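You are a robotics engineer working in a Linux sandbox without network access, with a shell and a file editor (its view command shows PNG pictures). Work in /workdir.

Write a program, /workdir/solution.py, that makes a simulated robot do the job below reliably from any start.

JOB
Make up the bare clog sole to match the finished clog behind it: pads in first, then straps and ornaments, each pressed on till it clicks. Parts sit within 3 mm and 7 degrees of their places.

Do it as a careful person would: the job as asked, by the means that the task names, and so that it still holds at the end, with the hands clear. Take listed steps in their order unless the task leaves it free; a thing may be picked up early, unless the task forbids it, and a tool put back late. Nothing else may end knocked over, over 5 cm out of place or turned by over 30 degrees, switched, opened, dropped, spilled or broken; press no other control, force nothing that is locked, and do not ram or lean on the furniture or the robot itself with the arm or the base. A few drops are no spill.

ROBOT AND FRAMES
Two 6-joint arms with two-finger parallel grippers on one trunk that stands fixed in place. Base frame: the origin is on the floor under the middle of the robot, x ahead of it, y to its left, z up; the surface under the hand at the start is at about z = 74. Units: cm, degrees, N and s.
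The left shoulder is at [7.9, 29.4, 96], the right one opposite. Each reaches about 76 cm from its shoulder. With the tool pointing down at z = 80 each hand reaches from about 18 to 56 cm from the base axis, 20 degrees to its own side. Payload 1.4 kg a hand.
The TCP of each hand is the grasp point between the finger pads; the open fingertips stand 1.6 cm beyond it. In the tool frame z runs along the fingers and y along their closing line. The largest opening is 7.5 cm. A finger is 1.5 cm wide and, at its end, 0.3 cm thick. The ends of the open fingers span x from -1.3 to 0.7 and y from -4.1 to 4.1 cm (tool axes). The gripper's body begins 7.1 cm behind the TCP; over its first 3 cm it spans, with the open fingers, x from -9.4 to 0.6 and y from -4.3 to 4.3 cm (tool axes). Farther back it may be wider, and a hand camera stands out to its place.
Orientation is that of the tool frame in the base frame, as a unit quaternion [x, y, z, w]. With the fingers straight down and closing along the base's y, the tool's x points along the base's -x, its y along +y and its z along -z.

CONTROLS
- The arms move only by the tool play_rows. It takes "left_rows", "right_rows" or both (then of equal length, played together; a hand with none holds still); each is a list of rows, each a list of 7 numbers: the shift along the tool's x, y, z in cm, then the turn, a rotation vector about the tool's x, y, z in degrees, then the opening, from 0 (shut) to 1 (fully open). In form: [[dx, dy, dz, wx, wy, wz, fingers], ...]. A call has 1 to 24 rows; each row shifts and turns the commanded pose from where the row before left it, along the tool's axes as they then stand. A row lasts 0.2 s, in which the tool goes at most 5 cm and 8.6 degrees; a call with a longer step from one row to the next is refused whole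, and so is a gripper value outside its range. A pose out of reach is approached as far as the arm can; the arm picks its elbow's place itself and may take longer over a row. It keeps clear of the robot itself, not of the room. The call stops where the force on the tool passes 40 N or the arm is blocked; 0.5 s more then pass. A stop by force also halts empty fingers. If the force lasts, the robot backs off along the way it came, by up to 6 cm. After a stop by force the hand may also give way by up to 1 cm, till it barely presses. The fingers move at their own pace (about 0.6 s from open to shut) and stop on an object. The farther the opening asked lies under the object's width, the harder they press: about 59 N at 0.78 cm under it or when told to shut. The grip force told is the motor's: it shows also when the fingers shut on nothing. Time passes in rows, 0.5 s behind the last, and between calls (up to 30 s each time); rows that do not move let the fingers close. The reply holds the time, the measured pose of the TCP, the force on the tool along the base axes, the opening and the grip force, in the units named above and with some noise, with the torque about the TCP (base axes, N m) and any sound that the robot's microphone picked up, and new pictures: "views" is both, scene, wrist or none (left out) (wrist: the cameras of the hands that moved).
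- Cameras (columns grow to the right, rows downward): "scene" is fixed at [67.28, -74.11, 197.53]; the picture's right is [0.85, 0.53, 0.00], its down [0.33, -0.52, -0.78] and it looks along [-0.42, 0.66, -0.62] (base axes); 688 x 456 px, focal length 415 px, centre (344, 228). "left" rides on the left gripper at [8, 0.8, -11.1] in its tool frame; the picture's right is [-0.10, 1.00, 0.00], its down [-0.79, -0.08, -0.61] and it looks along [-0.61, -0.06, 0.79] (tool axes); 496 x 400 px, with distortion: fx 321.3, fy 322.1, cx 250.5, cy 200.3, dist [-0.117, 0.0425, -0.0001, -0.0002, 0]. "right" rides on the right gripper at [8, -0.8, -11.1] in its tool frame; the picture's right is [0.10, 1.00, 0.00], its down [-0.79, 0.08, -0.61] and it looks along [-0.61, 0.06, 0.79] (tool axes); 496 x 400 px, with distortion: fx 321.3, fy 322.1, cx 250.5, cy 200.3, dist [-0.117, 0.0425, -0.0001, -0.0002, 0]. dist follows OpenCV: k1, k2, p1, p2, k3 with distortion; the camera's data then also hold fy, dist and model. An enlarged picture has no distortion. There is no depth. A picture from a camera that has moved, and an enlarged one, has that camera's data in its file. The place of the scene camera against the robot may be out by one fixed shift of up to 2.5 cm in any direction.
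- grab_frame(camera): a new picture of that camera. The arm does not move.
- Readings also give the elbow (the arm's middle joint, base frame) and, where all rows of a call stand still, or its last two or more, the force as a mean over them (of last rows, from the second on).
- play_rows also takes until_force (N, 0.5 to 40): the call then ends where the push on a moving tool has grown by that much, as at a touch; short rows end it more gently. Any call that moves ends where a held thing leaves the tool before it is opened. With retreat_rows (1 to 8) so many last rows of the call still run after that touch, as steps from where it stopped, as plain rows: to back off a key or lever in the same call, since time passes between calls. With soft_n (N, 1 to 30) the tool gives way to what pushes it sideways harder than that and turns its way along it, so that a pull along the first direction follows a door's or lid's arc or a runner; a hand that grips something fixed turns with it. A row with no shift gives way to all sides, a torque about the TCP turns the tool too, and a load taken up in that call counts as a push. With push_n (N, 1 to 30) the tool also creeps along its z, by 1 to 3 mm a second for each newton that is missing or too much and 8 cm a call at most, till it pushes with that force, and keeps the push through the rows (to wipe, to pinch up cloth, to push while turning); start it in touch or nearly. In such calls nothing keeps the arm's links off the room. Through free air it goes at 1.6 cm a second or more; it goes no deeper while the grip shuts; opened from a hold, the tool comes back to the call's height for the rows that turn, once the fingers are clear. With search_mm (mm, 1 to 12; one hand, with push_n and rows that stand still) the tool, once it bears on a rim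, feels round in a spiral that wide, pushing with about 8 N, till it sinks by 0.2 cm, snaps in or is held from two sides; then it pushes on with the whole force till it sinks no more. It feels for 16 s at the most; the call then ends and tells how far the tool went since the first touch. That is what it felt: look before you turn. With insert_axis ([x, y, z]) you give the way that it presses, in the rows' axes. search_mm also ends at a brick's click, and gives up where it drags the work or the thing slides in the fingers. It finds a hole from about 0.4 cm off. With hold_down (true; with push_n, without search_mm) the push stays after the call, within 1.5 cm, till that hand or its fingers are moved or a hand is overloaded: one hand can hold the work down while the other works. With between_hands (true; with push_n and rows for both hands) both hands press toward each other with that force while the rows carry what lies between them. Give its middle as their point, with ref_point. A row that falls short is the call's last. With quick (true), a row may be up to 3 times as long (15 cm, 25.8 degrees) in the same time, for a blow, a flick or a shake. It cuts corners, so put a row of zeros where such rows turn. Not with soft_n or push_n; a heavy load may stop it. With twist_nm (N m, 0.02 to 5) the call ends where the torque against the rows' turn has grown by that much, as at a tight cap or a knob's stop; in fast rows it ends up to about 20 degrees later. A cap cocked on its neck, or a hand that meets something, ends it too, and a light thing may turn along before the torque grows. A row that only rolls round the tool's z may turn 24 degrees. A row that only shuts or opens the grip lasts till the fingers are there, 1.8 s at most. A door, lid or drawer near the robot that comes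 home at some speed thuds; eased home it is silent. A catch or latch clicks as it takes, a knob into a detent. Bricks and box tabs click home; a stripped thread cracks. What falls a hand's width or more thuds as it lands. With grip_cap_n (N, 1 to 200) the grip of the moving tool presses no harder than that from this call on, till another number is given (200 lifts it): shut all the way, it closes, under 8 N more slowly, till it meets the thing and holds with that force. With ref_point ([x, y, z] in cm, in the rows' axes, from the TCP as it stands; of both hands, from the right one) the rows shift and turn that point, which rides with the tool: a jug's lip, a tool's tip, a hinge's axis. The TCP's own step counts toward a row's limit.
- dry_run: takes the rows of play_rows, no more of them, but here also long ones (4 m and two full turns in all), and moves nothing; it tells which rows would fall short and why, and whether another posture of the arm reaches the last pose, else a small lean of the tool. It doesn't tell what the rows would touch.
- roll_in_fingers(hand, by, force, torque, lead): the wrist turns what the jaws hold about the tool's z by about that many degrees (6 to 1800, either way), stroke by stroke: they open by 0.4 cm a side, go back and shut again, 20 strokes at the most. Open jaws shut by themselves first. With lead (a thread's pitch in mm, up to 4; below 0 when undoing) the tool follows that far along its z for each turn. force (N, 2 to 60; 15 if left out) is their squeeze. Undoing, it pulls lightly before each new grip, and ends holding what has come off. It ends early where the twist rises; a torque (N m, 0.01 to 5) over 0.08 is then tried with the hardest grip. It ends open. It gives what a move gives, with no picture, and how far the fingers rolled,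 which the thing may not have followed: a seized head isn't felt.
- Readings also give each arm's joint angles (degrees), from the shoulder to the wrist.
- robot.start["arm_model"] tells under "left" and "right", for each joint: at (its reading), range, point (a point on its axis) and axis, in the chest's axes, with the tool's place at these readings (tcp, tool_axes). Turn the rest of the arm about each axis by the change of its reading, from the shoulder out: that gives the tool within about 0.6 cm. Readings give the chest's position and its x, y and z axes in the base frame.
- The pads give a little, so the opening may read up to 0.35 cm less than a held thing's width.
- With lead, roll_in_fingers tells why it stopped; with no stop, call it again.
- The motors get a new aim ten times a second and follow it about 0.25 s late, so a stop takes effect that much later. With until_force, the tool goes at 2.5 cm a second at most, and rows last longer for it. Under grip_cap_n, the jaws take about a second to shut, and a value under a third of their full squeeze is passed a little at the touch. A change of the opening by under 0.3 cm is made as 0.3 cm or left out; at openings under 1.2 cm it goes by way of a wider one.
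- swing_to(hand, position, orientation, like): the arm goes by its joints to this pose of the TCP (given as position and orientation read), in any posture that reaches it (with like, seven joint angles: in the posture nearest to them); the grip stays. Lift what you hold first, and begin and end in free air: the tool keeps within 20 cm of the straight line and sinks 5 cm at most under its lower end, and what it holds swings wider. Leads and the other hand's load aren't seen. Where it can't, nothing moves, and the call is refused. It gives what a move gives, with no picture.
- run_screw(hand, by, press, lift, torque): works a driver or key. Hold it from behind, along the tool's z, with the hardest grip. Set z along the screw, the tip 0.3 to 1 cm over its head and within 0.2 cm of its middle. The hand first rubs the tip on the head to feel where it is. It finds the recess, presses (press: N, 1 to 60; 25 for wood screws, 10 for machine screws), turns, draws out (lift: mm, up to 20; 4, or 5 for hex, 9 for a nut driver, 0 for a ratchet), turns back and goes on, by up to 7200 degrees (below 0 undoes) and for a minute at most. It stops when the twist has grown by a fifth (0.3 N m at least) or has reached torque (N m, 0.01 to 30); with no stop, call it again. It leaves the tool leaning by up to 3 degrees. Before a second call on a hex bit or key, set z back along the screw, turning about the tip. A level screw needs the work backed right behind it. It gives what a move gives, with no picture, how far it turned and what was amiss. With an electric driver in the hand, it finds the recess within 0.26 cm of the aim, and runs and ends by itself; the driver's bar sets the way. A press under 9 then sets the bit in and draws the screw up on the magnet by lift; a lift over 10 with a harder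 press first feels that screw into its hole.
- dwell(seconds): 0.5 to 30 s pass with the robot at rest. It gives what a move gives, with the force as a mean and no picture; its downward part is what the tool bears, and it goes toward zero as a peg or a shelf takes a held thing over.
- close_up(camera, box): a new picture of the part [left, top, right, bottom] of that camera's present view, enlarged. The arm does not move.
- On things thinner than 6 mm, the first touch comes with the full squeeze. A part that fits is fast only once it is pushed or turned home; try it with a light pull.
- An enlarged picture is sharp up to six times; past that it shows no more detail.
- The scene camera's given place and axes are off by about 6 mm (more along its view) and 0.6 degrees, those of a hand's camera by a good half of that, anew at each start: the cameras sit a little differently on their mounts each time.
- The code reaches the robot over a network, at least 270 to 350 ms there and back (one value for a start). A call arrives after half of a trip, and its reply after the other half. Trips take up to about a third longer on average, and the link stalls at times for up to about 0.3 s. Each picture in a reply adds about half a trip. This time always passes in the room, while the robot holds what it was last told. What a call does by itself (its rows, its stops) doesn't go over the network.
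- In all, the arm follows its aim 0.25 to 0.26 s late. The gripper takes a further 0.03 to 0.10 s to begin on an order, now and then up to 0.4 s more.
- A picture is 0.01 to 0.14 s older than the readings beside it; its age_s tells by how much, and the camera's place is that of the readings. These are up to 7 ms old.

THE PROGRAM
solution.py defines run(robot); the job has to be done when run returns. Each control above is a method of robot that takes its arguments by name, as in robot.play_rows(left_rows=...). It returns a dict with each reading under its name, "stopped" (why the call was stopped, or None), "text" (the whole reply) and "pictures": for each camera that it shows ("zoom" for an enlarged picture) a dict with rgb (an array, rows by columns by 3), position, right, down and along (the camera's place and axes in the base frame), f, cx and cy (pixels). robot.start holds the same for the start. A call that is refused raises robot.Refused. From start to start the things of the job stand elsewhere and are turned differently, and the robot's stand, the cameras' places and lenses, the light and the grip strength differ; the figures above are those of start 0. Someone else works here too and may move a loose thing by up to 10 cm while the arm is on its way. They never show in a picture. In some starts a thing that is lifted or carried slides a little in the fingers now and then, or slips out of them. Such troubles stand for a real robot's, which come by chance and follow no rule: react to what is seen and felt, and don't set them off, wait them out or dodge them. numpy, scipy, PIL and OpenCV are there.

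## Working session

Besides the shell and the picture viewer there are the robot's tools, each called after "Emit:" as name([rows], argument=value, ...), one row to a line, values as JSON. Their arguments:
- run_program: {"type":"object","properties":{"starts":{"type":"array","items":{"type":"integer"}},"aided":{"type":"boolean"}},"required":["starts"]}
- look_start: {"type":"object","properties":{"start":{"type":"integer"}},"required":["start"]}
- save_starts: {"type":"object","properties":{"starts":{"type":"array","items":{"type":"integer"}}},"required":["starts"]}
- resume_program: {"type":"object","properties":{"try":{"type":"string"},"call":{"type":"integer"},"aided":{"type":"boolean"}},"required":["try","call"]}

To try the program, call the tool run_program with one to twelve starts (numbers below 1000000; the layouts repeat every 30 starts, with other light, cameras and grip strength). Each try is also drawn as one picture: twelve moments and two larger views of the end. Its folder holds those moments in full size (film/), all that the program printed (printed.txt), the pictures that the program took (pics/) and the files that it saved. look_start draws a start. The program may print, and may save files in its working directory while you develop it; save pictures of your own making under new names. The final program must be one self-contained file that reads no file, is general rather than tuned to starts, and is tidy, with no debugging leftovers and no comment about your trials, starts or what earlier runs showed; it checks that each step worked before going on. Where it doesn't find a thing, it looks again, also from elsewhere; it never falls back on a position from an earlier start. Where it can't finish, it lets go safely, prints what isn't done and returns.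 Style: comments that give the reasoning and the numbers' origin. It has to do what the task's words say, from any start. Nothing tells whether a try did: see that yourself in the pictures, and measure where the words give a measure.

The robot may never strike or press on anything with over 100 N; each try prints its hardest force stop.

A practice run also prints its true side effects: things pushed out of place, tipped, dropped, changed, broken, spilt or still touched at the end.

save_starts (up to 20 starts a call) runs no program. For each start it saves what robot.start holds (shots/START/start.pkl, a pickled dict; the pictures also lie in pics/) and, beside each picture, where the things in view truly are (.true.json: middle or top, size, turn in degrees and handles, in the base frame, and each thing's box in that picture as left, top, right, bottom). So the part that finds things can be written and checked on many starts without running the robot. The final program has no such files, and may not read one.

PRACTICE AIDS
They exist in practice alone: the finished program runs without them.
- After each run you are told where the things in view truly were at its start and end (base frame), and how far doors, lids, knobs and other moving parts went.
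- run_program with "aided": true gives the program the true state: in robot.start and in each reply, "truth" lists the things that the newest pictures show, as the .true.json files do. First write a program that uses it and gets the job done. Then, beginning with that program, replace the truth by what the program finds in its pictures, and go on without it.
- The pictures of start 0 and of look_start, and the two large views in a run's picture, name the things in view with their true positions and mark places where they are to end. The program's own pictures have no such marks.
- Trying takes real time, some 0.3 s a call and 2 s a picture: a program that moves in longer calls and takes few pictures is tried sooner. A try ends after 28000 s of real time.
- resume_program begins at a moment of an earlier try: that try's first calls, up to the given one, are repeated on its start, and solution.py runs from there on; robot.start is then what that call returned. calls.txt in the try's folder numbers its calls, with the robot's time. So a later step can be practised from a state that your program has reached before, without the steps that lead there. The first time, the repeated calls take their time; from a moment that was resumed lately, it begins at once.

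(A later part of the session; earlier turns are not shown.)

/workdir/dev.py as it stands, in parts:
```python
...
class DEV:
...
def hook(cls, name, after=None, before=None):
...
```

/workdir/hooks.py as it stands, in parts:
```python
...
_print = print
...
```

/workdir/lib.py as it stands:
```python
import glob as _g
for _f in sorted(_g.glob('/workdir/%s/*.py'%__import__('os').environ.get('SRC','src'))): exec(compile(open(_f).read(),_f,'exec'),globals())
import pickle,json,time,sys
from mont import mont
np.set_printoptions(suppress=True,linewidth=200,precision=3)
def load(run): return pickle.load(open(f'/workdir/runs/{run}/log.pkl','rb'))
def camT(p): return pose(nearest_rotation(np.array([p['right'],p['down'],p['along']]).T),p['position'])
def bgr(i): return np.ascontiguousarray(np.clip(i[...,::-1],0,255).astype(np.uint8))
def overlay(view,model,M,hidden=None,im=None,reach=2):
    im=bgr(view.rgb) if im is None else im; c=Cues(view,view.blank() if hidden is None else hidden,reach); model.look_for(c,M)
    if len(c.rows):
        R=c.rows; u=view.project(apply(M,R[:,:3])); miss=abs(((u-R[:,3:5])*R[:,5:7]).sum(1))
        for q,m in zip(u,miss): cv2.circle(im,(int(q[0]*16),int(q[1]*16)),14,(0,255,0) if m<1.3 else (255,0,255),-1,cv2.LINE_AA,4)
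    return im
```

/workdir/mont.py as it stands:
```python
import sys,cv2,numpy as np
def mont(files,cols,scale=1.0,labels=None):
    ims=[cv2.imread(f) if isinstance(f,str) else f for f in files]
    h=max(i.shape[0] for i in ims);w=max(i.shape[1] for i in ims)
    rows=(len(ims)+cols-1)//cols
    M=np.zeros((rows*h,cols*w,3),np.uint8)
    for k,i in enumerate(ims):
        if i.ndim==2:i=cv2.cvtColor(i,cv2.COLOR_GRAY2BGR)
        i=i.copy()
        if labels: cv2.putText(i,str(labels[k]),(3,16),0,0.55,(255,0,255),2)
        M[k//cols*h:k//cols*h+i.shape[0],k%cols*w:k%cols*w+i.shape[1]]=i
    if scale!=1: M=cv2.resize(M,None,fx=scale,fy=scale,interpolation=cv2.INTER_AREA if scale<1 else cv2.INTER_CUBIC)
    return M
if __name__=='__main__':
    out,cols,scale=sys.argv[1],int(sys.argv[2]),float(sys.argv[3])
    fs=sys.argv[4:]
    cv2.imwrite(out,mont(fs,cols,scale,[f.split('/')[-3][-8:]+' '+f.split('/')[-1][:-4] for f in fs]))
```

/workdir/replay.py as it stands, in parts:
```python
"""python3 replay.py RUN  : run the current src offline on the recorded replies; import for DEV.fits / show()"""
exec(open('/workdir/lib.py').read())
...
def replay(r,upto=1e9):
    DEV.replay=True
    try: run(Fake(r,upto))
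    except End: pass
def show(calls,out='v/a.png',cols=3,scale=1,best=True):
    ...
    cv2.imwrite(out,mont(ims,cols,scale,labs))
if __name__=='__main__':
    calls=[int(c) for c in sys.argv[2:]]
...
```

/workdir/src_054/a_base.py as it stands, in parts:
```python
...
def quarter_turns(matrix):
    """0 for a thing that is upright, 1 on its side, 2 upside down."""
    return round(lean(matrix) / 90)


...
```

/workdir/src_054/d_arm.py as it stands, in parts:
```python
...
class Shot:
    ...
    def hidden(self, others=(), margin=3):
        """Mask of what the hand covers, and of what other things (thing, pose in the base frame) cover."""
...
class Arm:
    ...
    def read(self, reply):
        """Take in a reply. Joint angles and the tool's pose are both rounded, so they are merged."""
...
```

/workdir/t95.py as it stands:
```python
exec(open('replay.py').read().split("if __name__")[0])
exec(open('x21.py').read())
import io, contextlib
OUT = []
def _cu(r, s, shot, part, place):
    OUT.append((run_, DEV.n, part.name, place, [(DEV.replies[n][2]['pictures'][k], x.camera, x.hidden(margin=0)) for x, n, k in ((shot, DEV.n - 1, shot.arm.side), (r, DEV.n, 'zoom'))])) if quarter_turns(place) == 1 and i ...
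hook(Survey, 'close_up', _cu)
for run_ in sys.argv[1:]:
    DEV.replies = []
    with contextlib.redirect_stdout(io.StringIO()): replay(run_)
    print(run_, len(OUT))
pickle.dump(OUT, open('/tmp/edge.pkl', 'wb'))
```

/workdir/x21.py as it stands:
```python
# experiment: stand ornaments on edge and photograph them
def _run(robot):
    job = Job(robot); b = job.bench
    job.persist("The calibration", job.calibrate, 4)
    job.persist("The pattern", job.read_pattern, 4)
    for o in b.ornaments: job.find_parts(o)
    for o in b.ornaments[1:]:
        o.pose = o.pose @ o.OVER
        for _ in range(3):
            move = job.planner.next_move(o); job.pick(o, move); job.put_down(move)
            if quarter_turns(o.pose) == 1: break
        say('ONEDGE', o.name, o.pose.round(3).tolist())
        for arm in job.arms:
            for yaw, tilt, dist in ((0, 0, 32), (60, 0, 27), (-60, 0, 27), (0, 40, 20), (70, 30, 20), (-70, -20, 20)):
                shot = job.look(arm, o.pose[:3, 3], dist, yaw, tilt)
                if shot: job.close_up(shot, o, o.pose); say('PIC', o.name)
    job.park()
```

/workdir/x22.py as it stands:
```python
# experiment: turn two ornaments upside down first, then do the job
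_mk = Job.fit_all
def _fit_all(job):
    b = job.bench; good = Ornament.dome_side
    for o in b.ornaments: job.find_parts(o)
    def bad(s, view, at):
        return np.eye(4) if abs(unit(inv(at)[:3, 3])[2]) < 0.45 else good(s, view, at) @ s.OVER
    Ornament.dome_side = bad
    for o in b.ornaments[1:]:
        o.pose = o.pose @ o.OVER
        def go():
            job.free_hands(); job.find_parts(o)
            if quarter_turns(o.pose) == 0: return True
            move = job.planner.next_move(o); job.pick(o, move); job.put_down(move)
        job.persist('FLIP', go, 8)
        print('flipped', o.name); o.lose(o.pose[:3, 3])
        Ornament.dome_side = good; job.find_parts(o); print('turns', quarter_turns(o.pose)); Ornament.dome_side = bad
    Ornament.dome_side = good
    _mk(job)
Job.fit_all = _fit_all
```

```bash
cd /workdir && ls runs | tail -8; grep -n -v "    off" runs/054_start319/log.txt | awk -F'[][ ]' '{print}' | sed -n 1,140p | cut -c1-190 | grep -v "TEXT" | sed -n 20,120p
```

```text
052_start1
053_start0
053_start2
053_start3
054_start3
054_start308
054_start319
054_start5
20:[74 154s]   settle True steps 2 [ 0.1  -0.1   0.03 -0.37 -0.35 -0.13]
21:[75 156s]   gripped gap 1.58 of 1.70
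22:[89 182s]   touch_down True load 3.8 
23:[89 182s]   let go, load 3.8 gap 1.52
24:[92 188s] MOVE brass ornament [47.96 31.82] lean 90 left tilt 47 width 1.7 carry to [48. 36.] lean 21
25:[96 201s]   confirm brass ornament [47.97 32.28 74.82] lean 90 vs truth [-0.47  0.95  0.03] yaw -91.4/-2.0 tilt 90
26:[99 205s]   confirm brass ornament [47.99 32.06 74.84] lean 90 vs truth [-0.43  0.72  0.05] yaw -91.7/-2.0 tilt 90
27:[105 213s]   touch_down True load 3.8 
28:[105 213s]   felt z 74.99 seen 74.85
29:[113 222s]   settle True steps 8 [-0.12 -0.    0.01 -0.01  0.36  0.01]
30:[114 224s]   gripped gap 1.52 of 1.70
31:[131 253s]   touch_down True load 3.4 
32:[131 253s]   let go, load 3.4 gap 1.52
33:[134 259s] PRINT flipped brass ornament
34:[138 267s]   confirm brass ornament [48.14 36.32 74.02] lean 180 vs truth [-0.23  0.76  0.06] yaw 0.2/135.0 tilt 180
35:[138 267s] PRINT turns 2
36:[138 267s] MOVE flower ornament [41.49 -7.03] lean 180 left tilt 47 width 2.7 carry to [40.   16.14] lean 96
37:[142 280s]   confirm flower ornament [41.43 -7.32 75.01] lean 179 vs truth [-0.13  0.23  0.22] yaw -107.6/-78.0 tilt 0
38:[145 284s]   confirm flower ornament [41.45 -7.29 75.15] lean 179 vs truth [-0.15  0.16  0.3 ] yaw -107.6/-78.0 tilt 0
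39:[151 292s]   touch_down True load 3.8 
40:[151 292s]   felt z 75.16 seen 75.15
41:[157 299s]   settle True steps 6 [-0.05  0.03 -0.05 -0.01  0.08  0.03]
42:[158 301s]   gripped gap 2.61 of 2.70
43:[173 326s]   touch_down True load 4.1 
44:[173 326s]   let go, load 4.1 gap 2.61
45:[176 331s] MOVE flower ornament [40.03 16.16] lean 90 left tilt 0 width 2.7 carry to [44. 32.] lean 90
46:[179 340s] PRINT FLIP: it was not where it had been seen.
47:[181 346s] find_sole [54.07  9.04 77.4 ] -86.4
48:[184 350s]   confirm flower ornament [40.3  16.71 75.37] REJECTED
49:[187 354s]   confirm flower ornament [34.66  1.15 75.35] REJECTED
50:[188 354s]   confirm flower ornament [40.26 16.73 75.34] lean 90 vs truth [-0.15  0.51  0.05] yaw -90.9/0.0 tilt 90
51:[188 354s] MOVE flower ornament [40.26 16.76] lean 90 right tilt 47 width 2.7 carry to [ 44. -12.] lean 24
52:[192 370s]   confirm flower ornament [40.42 17.11 75.45] REJECTED
53:[192 370s] PRINT FLIP: it was not where it had been seen.
54:[195 382s] find_sole [54.01  9.1  77.37] -86.3
55:[198 385s]   confirm flower ornament [40.26 15.86 75.36] REJECTED
56:[201 390s]   confirm flower ornament [40.28 16.68 75.34] lean 90 vs truth [-0.09  0.45 -0.02] yaw -90.8/0.0 tilt 90
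57:[201 390s] MOVE flower ornament [40.31 16.7 ] lean 90 right tilt 47 width 2.7 carry to [ 44. -12.] lean 24
58:[205 405s]   confirm flower ornament [40.41 17.21 75.44] REJECTED
59:[205 405s] PRINT FLIP: it was not where it had been seen.
60:[208 416s] find_sole [54.04  9.09 77.42] -86.3
61:[213 424s]   confirm flower ornament [40.24 16.7  75.35] lean 90 vs truth [-0.16  0.48  0.09] yaw -90.9/0.0 tilt 90
62:[213 424s] MOVE flower ornament [40.24 16.73] lean 90 right tilt 47 width 2.7 carry to [ 44. -12.] lean 24
63:[217 439s]   confirm flower ornament [40.4  17.04 75.49] REJECTED
64:[217 439s] PRINT FLIP: it was not where it had been seen.
65:[220 451s] find_sole [54.03  9.09 77.39] -86.4
66:[223 455s]   confirm flower ornament [40.29 16.74 75.37] REJECTED
67:[226 460s]   confirm flower ornament [40.3  16.7  75.34] lean 90 vs truth [-0.1   0.47  0.12] yaw -90.9/0.0 tilt 90
68:[226 460s] MOVE flower ornament [40.31 16.72] lean 90 right tilt 47 width 2.7 carry to [ 44. -12.] lean 24
69:[230 475s]   confirm flower ornament [40.49 16.99 75.5 ] REJECTED
70:[230 475s] PRINT FLIP: it was not where it had been seen.
71:[233 486s] find_sole [54.05  9.09 77.39] -86.4
72:[236 490s]   confirm flower ornament [40.29 16.74 75.37] REJECTED
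73:[239 495s]   confirm flower ornament [40.22 16.62 75.34] lean 90 vs truth [-0.18  0.4   0.1 ] yaw -91.0/0.0 tilt 90
74:[239 495s] MOVE flower ornament [40.23 16.65] lean 90 right tilt 47 width 2.7 carry to [ 44. -12.] lean 24
75:[243 510s]   confirm flower ornament [40.45 17.12 75.5 ] REJECTED
76:[243 510s] PRINT FLIP: it was not where it had been seen.
77:[246 522s] find_sole [54.05  9.12 77.39] -86.3
78:[251 530s]   confirm flower ornament [34.67  1.27 75.37] REJECTED
79:[252 530s]   confirm flower ornament [40.25 16.69 75.34] lean 90 vs truth [-0.13  0.47  0.04] yaw 89.3/0.0 tilt 90
80:[252 530s] MOVE flower ornament [40.26 15.82] lean 90 left tilt 0 width 2.7 carry to [44. 32.] lean 90
81:[255 540s]   confirm flower ornament [40.2  14.93 75.41] REJECTED
82:[255 540s] PRINT FLIP: it was not where it had been seen.
83:[255 540s] PRINT FLIP is given up.
84:[256 545s] PRINT Not done: long pad, round pad, yellow strap, red strap, blue strap, brass ornament, brass ornament, flower ornament.
```

```bash
cd /workdir && cat > t99.py <<'E'
exec(open('replay.py').read().split("if __name__")[0])
exec(open('x22.py').read())
import io, contextlib
run_=sys.argv[1]; calls=[int(c) for c in sys.argv[2:]]
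_fp=fit_part
def fit_part(part, shot, place, spread, reaches, others=()):
    f=_fp(part, shot, place, spread, reaches, others)
    if DEV.n in calls: _print(DEV.n, part.name, 'turns', quarter_turns(f.place), f.place[:3,3], 'score %.2f cover %.2f shown %.2f n %d'%(f.score,f.cover,f.shown,f.count), file=sys.stderr)
    return f
with contextlib.redirect_stdout(io.StringIO()): replay(run_, max(calls))
show(calls)
E
SRC=src_054 python3 t99.py 054_start319 179 184 188 191 192 255 2>&1 | tail -70
```

```text
179 flower ornament turns 1 [40.21 15.58 75.38] score 0.31 cover 0.55 shown 1.00 n 25
179 flower ornament turns 1 [22.77 18.61 75.35] score 0.31 cover 0.66 shown 0.94 n 20
179 flower ornament turns 1 [22.35 19.49 75.37] score 0.41 cover 0.65 shown 0.86 n 24
179 flower ornament turns 1 [40.23 15.4  75.37] score 0.45 cover 0.54 shown 1.00 n 37
179 flower ornament turns 1 [40.22 16.3  75.37] score 0.48 cover 0.53 shown 1.00 n 40
179 flower ornament turns 1 [34.85 -2.04 75.35] score 0.40 cover 0.63 shown 0.40 n 17
179 flower ornament turns 1 [33.98 -1.77 75.34] score 0.45 cover 0.62 shown 0.42 n 20
179 flower ornament turns 1 [25.87 19.67 78.74] score 0.32 cover 0.70 shown 0.94 n 22
179 flower ornament turns 1 [25.72 20.56 78.74] score 0.32 cover 0.70 shown 0.94 n 22
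179 flower ornament turns 1 [35.66  1.91 78.75] score 0.41 cover 0.64 shown 0.31 n 16
179 flower ornament turns 1 [34.75  2.   78.75] score 0.45 cover 0.65 shown 0.31 n 18
179 flower ornament turns 0 [15.39 -2.68 77.38] score 0.20 cover 0.51 shown 1.00 n 21
179 flower ornament turns 0 [15.38 -2.59 77.37] score 0.19 cover 0.51 shown 1.00 n 20
184 flower ornament turns 1 [40.3  15.67 75.43] score 0.27 cover 0.72 shown 1.00 n 36
184 flower ornament turns 1 [40.31 16.57 75.43] score 0.25 cover 0.72 shown 1.00 n 33
184 flower ornament turns 1 [40.32 16.74 75.39] score 0.48 cover 0.73 shown 1.00 n 64
184 flower ornament turns 1 [40.32 16.73 75.39] score 0.48 cover 0.73 shown 1.00 n 64
184 flower ornament turns 1 [40.31 16.66 75.27] score 0.37 cover 0.75 shown 1.00 n 49
184 flower ornament turns 1 [40.24 16.77 75.54] score 0.33 cover 0.70 shown 1.00 n 43
188 flower ornament turns 1 [40.28 15.86 75.4 ] score 0.57 cover 0.96 shown 1.00 n 80
188 flower ornament turns 1 [40.29 16.76 75.39] score 0.58 cover 0.96 shown 1.00 n 83
188 flower ornament turns 1 [40.3  16.75 75.36] score 0.62 cover 0.97 shown 1.00 n 87
188 flower ornament turns 1 [40.32 16.74 75.19] score 0.60 cover 0.96 shown 1.00 n 84
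188 flower ornament turns 1 [40.26 16.76 75.45] score 0.62 cover 0.96 shown 1.00 n 89
188 flower ornament turns 1 [40.27 16.76 75.49] score 0.61 cover 0.97 shown 1.00 n 87
188 flower ornament turns 1 [40.29 16.75 75.4 ] score 0.62 cover 0.97 shown 1.00 n 87
188 flower ornament turns 1 [40.3  16.75 75.27] score 0.60 cover 0.96 shown 1.00 n 84
188 flower ornament turns 1 [40.25 16.76 75.51] score 0.60 cover 0.96 shown 1.00 n 85
188 flower ornament turns 1 [40.26 16.76 75.55] score 0.61 cover 0.97 shown 1.00 n 87
191 flower ornament turns 1 [40.42 17.11 75.45] score 0.82 cover 0.39 shown 1.00 n 74
192 flower ornament turns 1 [40.4  17.04 75.54] score 0.97 cover 0.24 shown 1.00 n 163
192 flower ornament turns 1 [40.4  17.04 75.54] score 0.97 cover 0.24 shown 1.00 n 164
192 flower ornament turns 1 [40.46 16.83 75.6 ] score 0.20 cover 0.19 shown 1.00 n 33
192 flower ornament turns 1 [40.4  17.03 75.55] score 0.95 cover 0.24 shown 1.00 n 161
192 flower ornament turns 0 [40.13 20.57 74.03] score 0.33 cover 0.45 shown 0.89 n 26
192 flower ornament turns 0 [40.09 20.56 74.02] score 0.34 cover 0.45 shown 0.89 n 27
192 flower ornament turns 0 [79.84 43.96 73.84] score 0.28 cover 0.52 shown 0.86 n 20
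192 flower ornament turns 0 [72.98 44.36 73.78] score 0.45 cover 0.39 shown 1.00 n 51
192 flower ornament turns 0 [73.04 44.24 73.79] score 0.39 cover 0.41 shown 1.00 n 44
192 flower ornament turns 0 [66.7  33.99 77.39] score 0.27 cover 0.59 shown 1.00 n 30
192 flower ornament turns 0 [65.73 32.63 77.24] score 0.35 cover 0.47 shown 1.00 n 40
255 flower ornament turns 1 [39.78 15.39 75.37] score 0.13 cover 0.44 shown 1.00 n 20
255 flower ornament turns 1 [40.21 16.21 75.45] score 0.12 cover 0.44 shown 1.00 n 18
255 flower ornament turns 1 [40.19 14.84 75.3 ] score 0.37 cover 0.38 shown 1.00 n 56
255 flower ornament turns 1 [40.13 14.86 75.38] score 0.37 cover 0.39 shown 1.00 n 58
255 flower ornament turns 1 [40.24 14.92 75.4 ] score 0.13 cover 0.40 shown 1.00 n 20
255 flower ornament turns 1 [40.3  14.92 75.49] score 0.28 cover 0.38 shown 1.00 n 44
255 flower ornament turns 1 [23.18 18.42 75.35] score 0.41 cover 0.68 shown 0.95 n 29
255 flower ornament turns 1 [23.07 19.3  75.34] score 0.38 cover 0.68 shown 0.95 n 26
255 flower ornament turns 1 [40.2  15.36 75.34] score 0.46 cover 0.54 shown 1.00 n 37
255 flower ornament turns 1 [40.19 16.25 75.36] score 0.47 cover 0.54 shown 1.00 n 39
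255 flower ornament turns 1 [33.85 -1.67 75.36] score 0.42 cover 0.75 shown 0.53 n 20
255 flower ornament turns 1 [34.7  -1.76 75.36] score 0.37 cover 0.77 shown 0.50 n 18
255 flower ornament turns 1 [26.21 19.23 78.74] score 0.26 cover 0.71 shown 0.98 n 22
255 flower ornament turns 1 [25.45 19.84 78.75] score 0.20 cover 0.66 shown 0.94 n 17
255 flower ornament turns 1 [34.67  2.09 78.75] score 0.93 cover 0.76 shown 0.38 n 14
255 flower ornament turns 1 [35.57  1.99 78.75] score 0.74 cover 0.78 shown 0.37 n 14
255 flower ornament turns 0 [15.29 -3.43 77.39] score 0.23 cover 0.43 shown 0.82 n 17
255 flower ornament turns 0 [15.58 -3.42 77.38] score 0.28 cover 0.42 shown 0.74 n 19
```

```bash
cd /workdir && SRC=src_054 python3 t99.py 054_start319 179 184 188 191 192 255 >/dev/null 2>&1; ls -la v/a.png
```

```text
-rw-r--r-- 1 agent agent 1384658 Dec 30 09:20 v/a.png
```

View /workdir/v/a.png

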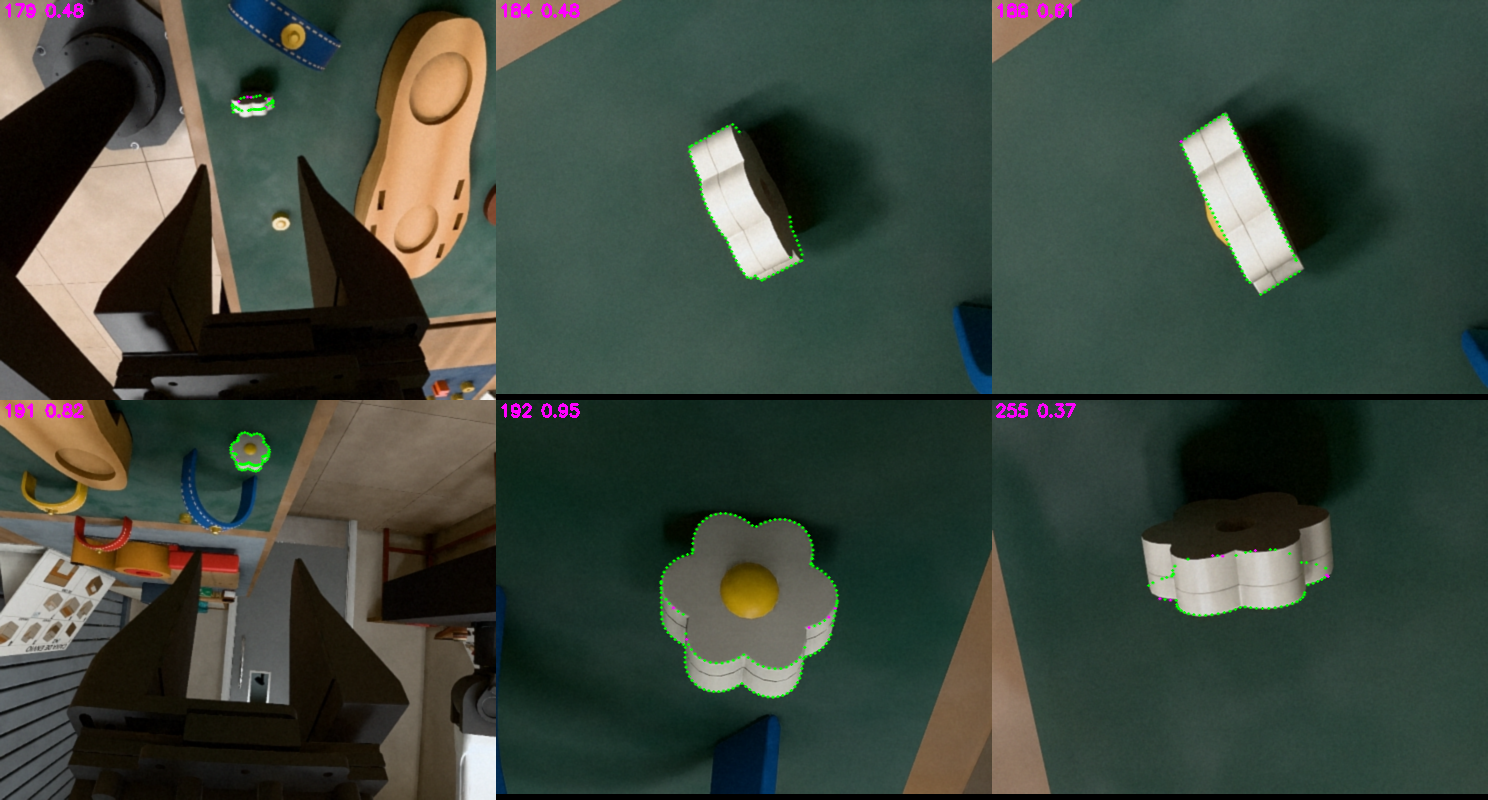

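```bash
cd /workdir && cat src/b_vision.py; cat t96.py
```

```text
# ----------------------------------------------------------------------------- pictures


class View:
    """One picture with its lens. Points are given in the camera's frame (right, down, along)."""

    def __init__(self, picture):
        self.rgb = cv2.GaussianBlur(picture["rgb"].astype(np.float32), (0, 0), 0.6)
        self.focal = np.array([picture["f"], picture.get("fy", picture["f"])])
        self.centre = np.array([picture["cx"], picture["cy"]])
        self.k1, self.k2 = picture["dist"][:2] if "dist" in picture else (0.0, 0.0)
        self.size = np.array(self.rgb.shape[1::-1])
        self.up = np.array([picture[axis][2] for axis in ("right", "down", "along")])
        self.dots = None

    def project(self, points):
        flat = points[..., :2] / np.maximum(points[..., 2:], 1.0)
        r2 = np.minimum((flat ** 2).sum(-1, keepdims=True), 1.5)   # the lens model ends at the corners
        return self.centre + self.focal * flat * (1 + self.k1 * r2 + self.k2 * r2 ** 2)

    def rays(self, pixels):
        seen = flat = (np.asarray(pixels, float) - self.centre) / self.focal
        for _ in range(6):
            r2 = (flat ** 2).sum(-1, keepdims=True)
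            flat = seen / (1 + self.k1 * r2 + self.k2 * r2 ** 2)
        return np.concatenate([flat, np.ones_like(flat[..., :1])], -1)

    def holds(self, pixels, margin=4):
        return ((pixels > margin) & (pixels < self.size - 1 - margin)).all(-1)

    def blank(self):
        return np.zeros(self.rgb.shape[:2], np.uint8)

    def bright_dots(self):
        """Centres of the small pale specks in the picture: the straps' stitches."""
        if self.dots is None:
            pale = self.rgb.min(2)
            speck = cv2.morphologyEx(pale, cv2.MORPH_TOPHAT, np.ones((13, 13)))
            half = cv2.dilate(speck, np.ones((7, 7))) / 2
            _, labels, stats, _ = cv2.connectedComponentsWithStats(((speck > half) & (half > 8)).astype(np.uint8))
            weight = (speck - half + 1).ravel()
            sums = [np.bincount(labels.ravel(), weight * k)[1:]
                    for k in (*np.indices(pale.shape).reshape(2, -1)[::-1], 1)]
            sized = (stats[1:, 4] >= 3) & (stats[1:, 4] < 300)
            self.dots = (np.c_[sums[0], sums[1]] / sums[2][:, None])[sized]
        return self.dots


def sample(image, pixels):
    """Bilinear samples of an image at an array of pixels of any shape."""
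    if pixels.size == 0:
        return np.zeros(pixels.shape[:-1] + image.shape[2:], image.dtype)
    grid = pixels.astype(np.float32).reshape(-1, pixels.shape[-2], 2)
    out = cv2.remap(image, grid, None, cv2.INTER_LINEAR, borderMode=cv2.BORDER_REPLICATE)
    return out.reshape(pixels.shape[:-1] + image.shape[2:])


def likeness(colour, rgb):
    """How much pixels look like a material, 0 to 1.

    The tests use differences over the sum of the channels, which shade and exposure leave alone;
    each limit lies about midway between the material and the mat or wood that it is seen against.
    """
    r, g, b = np.moveaxis(rgb, -1, 0)
    total = r + g + b + 30
    warm, sunny = (r - g) / total, (g - b) / total
    if colour == "mat":
        margin = np.minimum(-warm - 0.035, sunny + 0.035)
    elif colour == "wood":
        margin = np.minimum(np.minimum(warm - 0.015, sunny - 0.02), (total - 230) / 1500)
    elif colour == "pad":
        margin = np.minimum(np.minimum(warm - sunny - 0.05, 0.16 + 2 * sunny - warm), (520 - total) / 1500)
    elif colour == "red":
        margin = warm - 2 * np.abs(sunny) - 0.12
    elif colour == "blue":
        margin = np.minimum(-sunny - 0.07, -warm - sunny - 0.13)
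    elif colour == "yellow":
        margin = np.minimum(np.minimum(sunny - warm - 0.01, warm + 0.025), sunny - 0.035)
    elif colour == "white":
        margin = np.minimum((np.minimum(r, b) - 105) / 900, 0.075 - np.abs(warm) - np.abs(sunny))
    elif colour == "bright":
        margin = np.minimum(warm + 0.04, (r - 60) / 900)
    else:       # the dark grey fingers
        margin = np.minimum(warm + 0.05, (330 - total) / 1500)
    return 1 / (1 + np.exp(np.clip(-50 * margin, -30, 30)))


def find_edges(view, pixels, normals, reach, colour, plain=False):
    """Where, along each outward normal, the material ends: offsets in pixels, and which were found.

    A plain edge is one where the material only has to get darker (a rim of the wooden sole).
    Colour picks the edge; its place is the peak of the plain gradient, which has no bias.
    """
    offsets = np.arange(-reach - 3, reach + 3.01, 0.5)
    line = pixels[:, None] + normals[:, None] * offsets[None, :, None]
    sideways = normals[:, None, ::-1] * (1, -1)
    strip = sum(sample(view.rgb, line + k * sideways) for k in (-1, 0, 1)) / 3
    alike, fall = likeness(colour, strip), strip[:, 4:-8] - strip[:, 8:-4]
    if plain:
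        slope, trust = fall.sum(2) / 1.7, alike[:, :-12]
    else:
        slope, trust = np.linalg.norm(fall, axis=2), alike[:, :-12] * (1 - 0.6 * alike[:, 12:])
    offsets, i = offsets[6:-6], np.arange(len(pixels))
    best = np.sqrt(np.maximum(slope, 0)) * trust * np.exp(-0.5 * (offsets / reach) ** 2)
    k = np.clip(best.argmax(1), 1, len(offsets) - 2)
    trusted = trust[i, k] > 0.25
    for _ in range(3):
        k = np.clip(k + np.sign(slope[i, k + 1] - slope[i, k - 1]).astype(int)
                    * (np.maximum(slope[i, k + 1], slope[i, k - 1]) > slope[i, k]), 1, len(offsets) - 2)
    before, peak, after = slope[i, k - 1], slope[i, k], slope[i, k + 1]
    fraction = np.clip(0.5 * (before - after) / np.minimum(before - 2 * peak + after, -1e-6), -1, 1)
    return offsets[k] + 0.5 * fraction, trusted & (peak > 6) & (peak >= before) & (peak >= after)


class Solid:
    """A closed surface through a stack of rings, for outlines and for what it hides."""

    def __init__(self, rings):
        rings = np.asarray(rings, float)
        caps = np.repeat(rings.mean(1, keepdims=True), rings.shape[1], 1)
        rings = np.concatenate([caps[:1], rings, caps[-1:]])
        self.points = rings.reshape(-1, 3)
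        here = np.arange(len(self.points)).reshape(rings.shape[:2])
        beside = np.roll(here, -1, 1)
        self.faces = np.stack([here[:-1], beside[:-1], beside[1:], here[1:]], -1).reshape(-1, 4)
        corners = self.points[self.faces]
        self.middles = corners.mean(1)
        normals = np.cross(corners[:, 2] - corners[:, 0], corners[:, 3] - corners[:, 1])
        self.normals = unit(normals) * np.sign((normals * self.middles).sum())
        face = here[:-1]
        # Each edge: its two points, then the two faces that meet in it.
        self.edges = np.concatenate([
            np.stack([here[1:-1], beside[1:-1], face[:-1], face[1:]], -1).reshape(-1, 4),
            np.stack([here[1:-2], here[2:-1], face[1:-1], np.roll(face, 1, 1)[1:-1]], -1).reshape(-1, 4)])

    @classmethod
    def prism(cls, outline, levels):
        """An outline drawn up through (height, scale) levels."""
        return cls([np.c_[outline * scale, np.full(len(outline), z)] for z, scale in levels])

    def facing(self, seen_at):
        return ((self.middles - inv(seen_at)[:3, 3]) * self.normals).sum(1) < 0

    def paint(self, view, seen_at, mask):
        pixels = np.round(view.project(apply(seen_at, self.points)) * 16).astype(np.int32)
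        for corners in pixels[self.faces[self.facing(seen_at)]]:
            cv2.fillConvexPoly(mask, corners, 1, cv2.LINE_8, 4)
        return mask

    def outline(self, view, seen_at):
        """Points on the outline every 5 pixels: on the solid, in the picture, and their outward normals."""
        facing = self.facing(seen_at)
        edges = self.edges[facing[self.edges[:, 2]] != facing[self.edges[:, 3]]]
        pixels = view.project(apply(seen_at, self.points))
        pieces = pixels[edges[:, 1]] - pixels[edges[:, 0]]
        ends = np.r_[0, np.cumsum(np.linalg.norm(pieces, axis=1))]
        at = np.arange(1, ends[-1], np.clip(ends[-1] / 60, 1, 5))
        i = np.searchsorted(ends, at) - 1
        share = ((at - ends[i]) / np.diff(ends)[i])[:, None]
        edges = edges[i]
        points = self.points[edges[:, 0]] * (1 - share) + self.points[edges[:, 1]] * share
        pixels = view.project(apply(seen_at, points))
        bulge = points + 0.01 * (self.normals[edges[:, 2]] + self.normals[edges[:, 3]])
        normals = unit(pieces[i])[:, ::-1] * (1, -1)
        normals *= np.sign(((view.project(apply(seen_at, bulge)) - pixels) * normals).sum(1))[:, None]
        return points, pixels, normals


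class Cues:
    """What a picture says about a model: points on it, each seen so far off along a direction."""

    def __init__(self, view, hidden, reach):
        self.view, self.hidden, self.reach = view, hidden, reach
        self.rows, self.wanted = np.zeros((0, 8)), 0
        self.seat = np.eye(4)    # while a seated part adds its cues to the sole's: its place there
        self.floor = -np.inf     # below this height a seated part is inside the sole

    def in_sight(self, points, pixels):
        return self.view.holds(pixels) & (sample(self.hidden, pixels) == 0) & (points[:, 2] > self.floor)

    def edges(self, points, pixels, normals, colour, plain=False, noise=1.0):
        keep = self.in_sight(points, pixels)
        if keep.any():
            points, pixels, normals = points[keep], pixels[keep], normals[keep]
            offsets, found = find_edges(self.view, pixels, normals, self.reach, colour, plain)
            self.add(points[found], (pixels + normals * offsets[:, None])[found], normals[found], noise)
            self.wanted += len(points)

    def outline(self, solid, seen_at, colour, noise=1.0):
        points, pixels, normals = solid.outline(self.view, seen_at)
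        outer = sample(solid.paint(self.view, seen_at, self.view.blank()), pixels + 2.5 * normals) == 0
        self.edges(points[outer], pixels[outer], normals[outer], colour, noise=noise)

    def rim(self, points, outward, seen_at, colour, plain=True, noise=1.0):
        """An edge of a level face; `outward` lies in the face and points away from its material."""
        pixels = self.view.project(apply(seen_at, points))
        ahead = self.view.project(apply(seen_at, points + 0.01 * np.cross(outward, (0, 0, 1)))) - pixels
        normals = unit(ahead)[:, ::-1] * (1, -1)
        beyond = self.view.project(apply(seen_at, points + 0.01 * outward)) - pixels
        self.edges(points, pixels, normals * np.sign((normals * beyond).sum(1))[:, None], colour, plain, noise)

    def dots(self, points, pixels):
        """Stitches: each takes the nearest speck, and fixes both image axes."""
        specks = self.view.bright_dots()
        keep = self.in_sight(points, pixels)
        if len(specks) and keep.any():
            gaps = np.linalg.norm(pixels[keep, None] - specks, axis=2)
            near = gaps.min(1) < self.reach
            for axis in np.eye(2):
                self.add(points[keep][near], specks[gaps.argmin(1)[near]], np.tile(axis, (near.sum(), 1)), 0.35)
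            self.wanted += 2 * keep.sum()

    def add(self, points, pixels, normals, noise):
        rows = np.c_[apply(self.seat, points), pixels, normals, np.full(len(points), noise)]
        self.rows = np.vstack([self.rows, rows])

    def misses(self, seen_at):
        """For each cue: by how many pixels the model misses it, its noise, and how a step of the model changes that."""
        points, pixels, normals, noise = np.split(self.rows, (3, 5, 7), axis=1)
        seen = apply(seen_at, points)
        pull = normals * self.view.focal / seen[:, 2:]
        pull = np.c_[pull, -(pull * seen[:, :2]).sum(1) / seen[:, 2]] @ seen_at[:3, :3]
        miss = ((self.view.project(seen) - pixels) * normals).sum(1)
        return np.c_[miss, noise, pull, np.radians(np.cross(points, pull))]


class Fit:
    """A model's pose, refined from a guess on one picture or more.

    Each sight is a view, its mask of what is hidden, and the pose in the camera's frame of the frame that
    the guess is given in. `spread` says how far the guess may be off, along and about `axes`; it keeps
    whatever the pictures can't tell near the guess. `score` is the share of the visible features that
    were found where the result puts them, and `count` their number.
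    """

    def __init__(self, model, sights, guess, axes, spread, reaches, start=None):
        self.pose = guess if start is None else start
        turned = np.kron(np.eye(2), guess[:3, :3].T @ axes[:3, :3]) / spread
        stiffness = turned @ turned.T
        for reach in reaches:
            self.score, self.count = 0.0, 0
            found = [(Cues(view, hidden, reach), frame) for view, hidden, frame in sights]
            for cues, frame in found:
                model.look_for(cues, frame @ self.pose)
            if sum(len(cues.rows) for cues, _ in found) < 10:
                return
            for _ in range(4):
                rows = np.vstack([cues.misses(frame @ self.pose) for cues, frame in found])
                miss, noise, slopes = rows[:, 0], rows[:, 1], rows[:, 2:]
                # Cauchy weights drop false edges; a wide search makes all of them less certain.
                scale = max(0.6, reach / 4)
                weight = 1 / (1 + (miss / scale) ** 2) / (noise * scale * 2) ** 2
                drift = unstep(inv(guess) @ self.pose)
                change = np.linalg.solve(slopes.T * weight @ slopes + stiffness,
                                         slopes.T @ (weight * miss) + stiffness @ drift)
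                self.pose = self.pose @ step(-change)
            self.count = int((np.abs(miss) < 1.3).sum())
            self.score = self.count / sum(cues.wanted for cues, _ in found)


from lib import *
class RS:
    def __init__(s, p, cam, hid): s.view = View(p); s.camera = cam; s.h = hid
    def hidden(s, others=(), margin=3): return cv2.dilate(s.h, np.ones((2 * margin + 1,) * 2))
    def sight(s, frame=np.eye(4), others=()): return s.view, s.hidden(others), frame
b = Bench(); ims = []; labs = []; line = ''
for run, n, nm, place, (a, z) in pickle.load(open('/tmp/edge.pkl', 'rb')):
    part = b.ornaments[2 if nm[0] == 'f' else 0]; part.handled = True
    shot, zoom = RS(*a), RS(*z)
    fits = [f for f in search_part(part, shot, BENCH_Z) if np.linalg.norm((f.place - place)[:2, 3]) < 2.5]
    if not fits: t = '%s %d %s NOT FOUND' % (run[-1], n, nm[0]); ims.append(bgr(zoom.view.rgb)[80:320, 120:380])
    else:
        f = fit_any_way_up(part, zoom, fits[0].place, [])
        t = '%s %d %s L%d %.2f Z%d %.2f %.2f a%4.0f c%.1f' % (run[-1], n, nm[0], quarter_turns(fits[0].place), fits[0].merit, quarter_turns(f.place), f.score, f.merit, wrap(heading(f.place, 2) - heading(place, 2)), abs(unit(inv(f.pose)[:3, 3])[2]))
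        ims.append(overlay(zoom.view, part, f.pose)[80:320, 120:380])
    labs.append(run[-1] + ' %d' % n); line += t.ljust(46)
    if len(line) > 130: print(line); line = ''
print(line)
cv2.imwrite('/tmp/m.png', mont(ims, 10, .6, labs))
```

```bash
cd /workdir && ls -la /tmp/edge.pkl; cp /tmp/edge.pkl /tmp/edge53.pkl; sed -e "s/x21.py/x22.py/; s#/tmp/edge.pkl#/tmp/edge54.pkl#" t95.py > t100.py; time SRC=src_054 python3 t100.py 054_start319 054_start5 054_start3 054_start308; cat lib.py | head -40
```

```text
-rw-r--r-- 1 agent agent 113515226 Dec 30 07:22 /tmp/edge.pkl
[188 354s] PRINT 054_start319 4
[106 218s] PRINT 054_start5 5
[1136 1814s] PRINT 054_start3 17
[1205 1930s] PRINT 054_start308 25
import glob as _g
for _f in sorted(_g.glob('/workdir/%s/*.py'%__import__('os').environ.get('SRC','src'))): exec(compile(open(_f).read(),_f,'exec'),globals())
import pickle,json,time,sys
from mont import mont
np.set_printoptions(suppress=True,linewidth=200,precision=3)
def load(run): return pickle.load(open(f'/workdir/runs/{run}/log.pkl','rb'))
def camT(p): return pose(nearest_rotation(np.array([p['right'],p['down'],p['along']]).T),p['position'])
def bgr(i): return np.ascontiguousarray(np.clip(i[...,::-1],0,255).astype(np.uint8))
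def overlay(view,model,M,hidden=None,im=None,reach=2):
    im=bgr(view.rgb) if im is None else im; c=Cues(view,view.blank() if hidden is None else hidden,reach); model.look_for(c,M)
    if len(c.rows):
        R=c.rows; u=view.project(apply(M,R[:,:3])); miss=abs(((u-R[:,3:5])*R[:,5:7]).sum(1))
        for q,m in zip(u,miss): cv2.circle(im,(int(q[0]*16),int(q[1]*16)),14,(0,255,0) if m<1.3 else (255,0,255),-1,cv2.LINE_AA,4)
    return im
real	3m22.034s
user	3m19.917s
sys	0m1.651s
```

```bash
cd /workdir && cat > t100.py <<'E'
exec(open('replay.py').read().split("if __name__")[0])
exec(open(sys.argv[1]).read())
import io, contextlib
OUT = []
def pack(x):
    d = dict(x.view.__dict__); d['rgb'] = d['rgb'].astype(np.float16); return d, x.camera, x.hidden(margin=0)
def _cu(r, s, shot, part, place):
    if isinstance(part, Ornament) and part.handled and shot.arm.part is not part:
        T = DEV.truth.get(part.name)
        t = min(T, key=lambda t: np.linalg.norm(place[:3, 3] - t['centre'])) if T else None
        OUT.append((run_, DEV.n, part.name, place, part.pose, t, pack(shot), pack(r)))
hook(Survey, 'close_up', _cu)
run_ = sys.argv[2]
with contextlib.redirect_stdout(io.StringIO()): replay(run_)
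_print(run_, len(OUT), DEV.n)
pickle.dump(OUT, open('/tmp/edge_%s.pkl' % run_, 'wb'))
E
nproc; for r in 054_start319 054_start5 054_start3 054_start308; do SRC=src_054 python3 t100.py x22.py $r | tail -1 & done; for r in 053_start0 053_start2 053_start3; do SRC=src_053 python3 t100.py x21.py $r | tail -1 & done; wait
```

```text
2
053_start3 24 239
053_start2 24 226
053_start0 24 218
054_start5 19 282
054_start319 21 256
054_start3 25 1136
054_start308 18 1205
```

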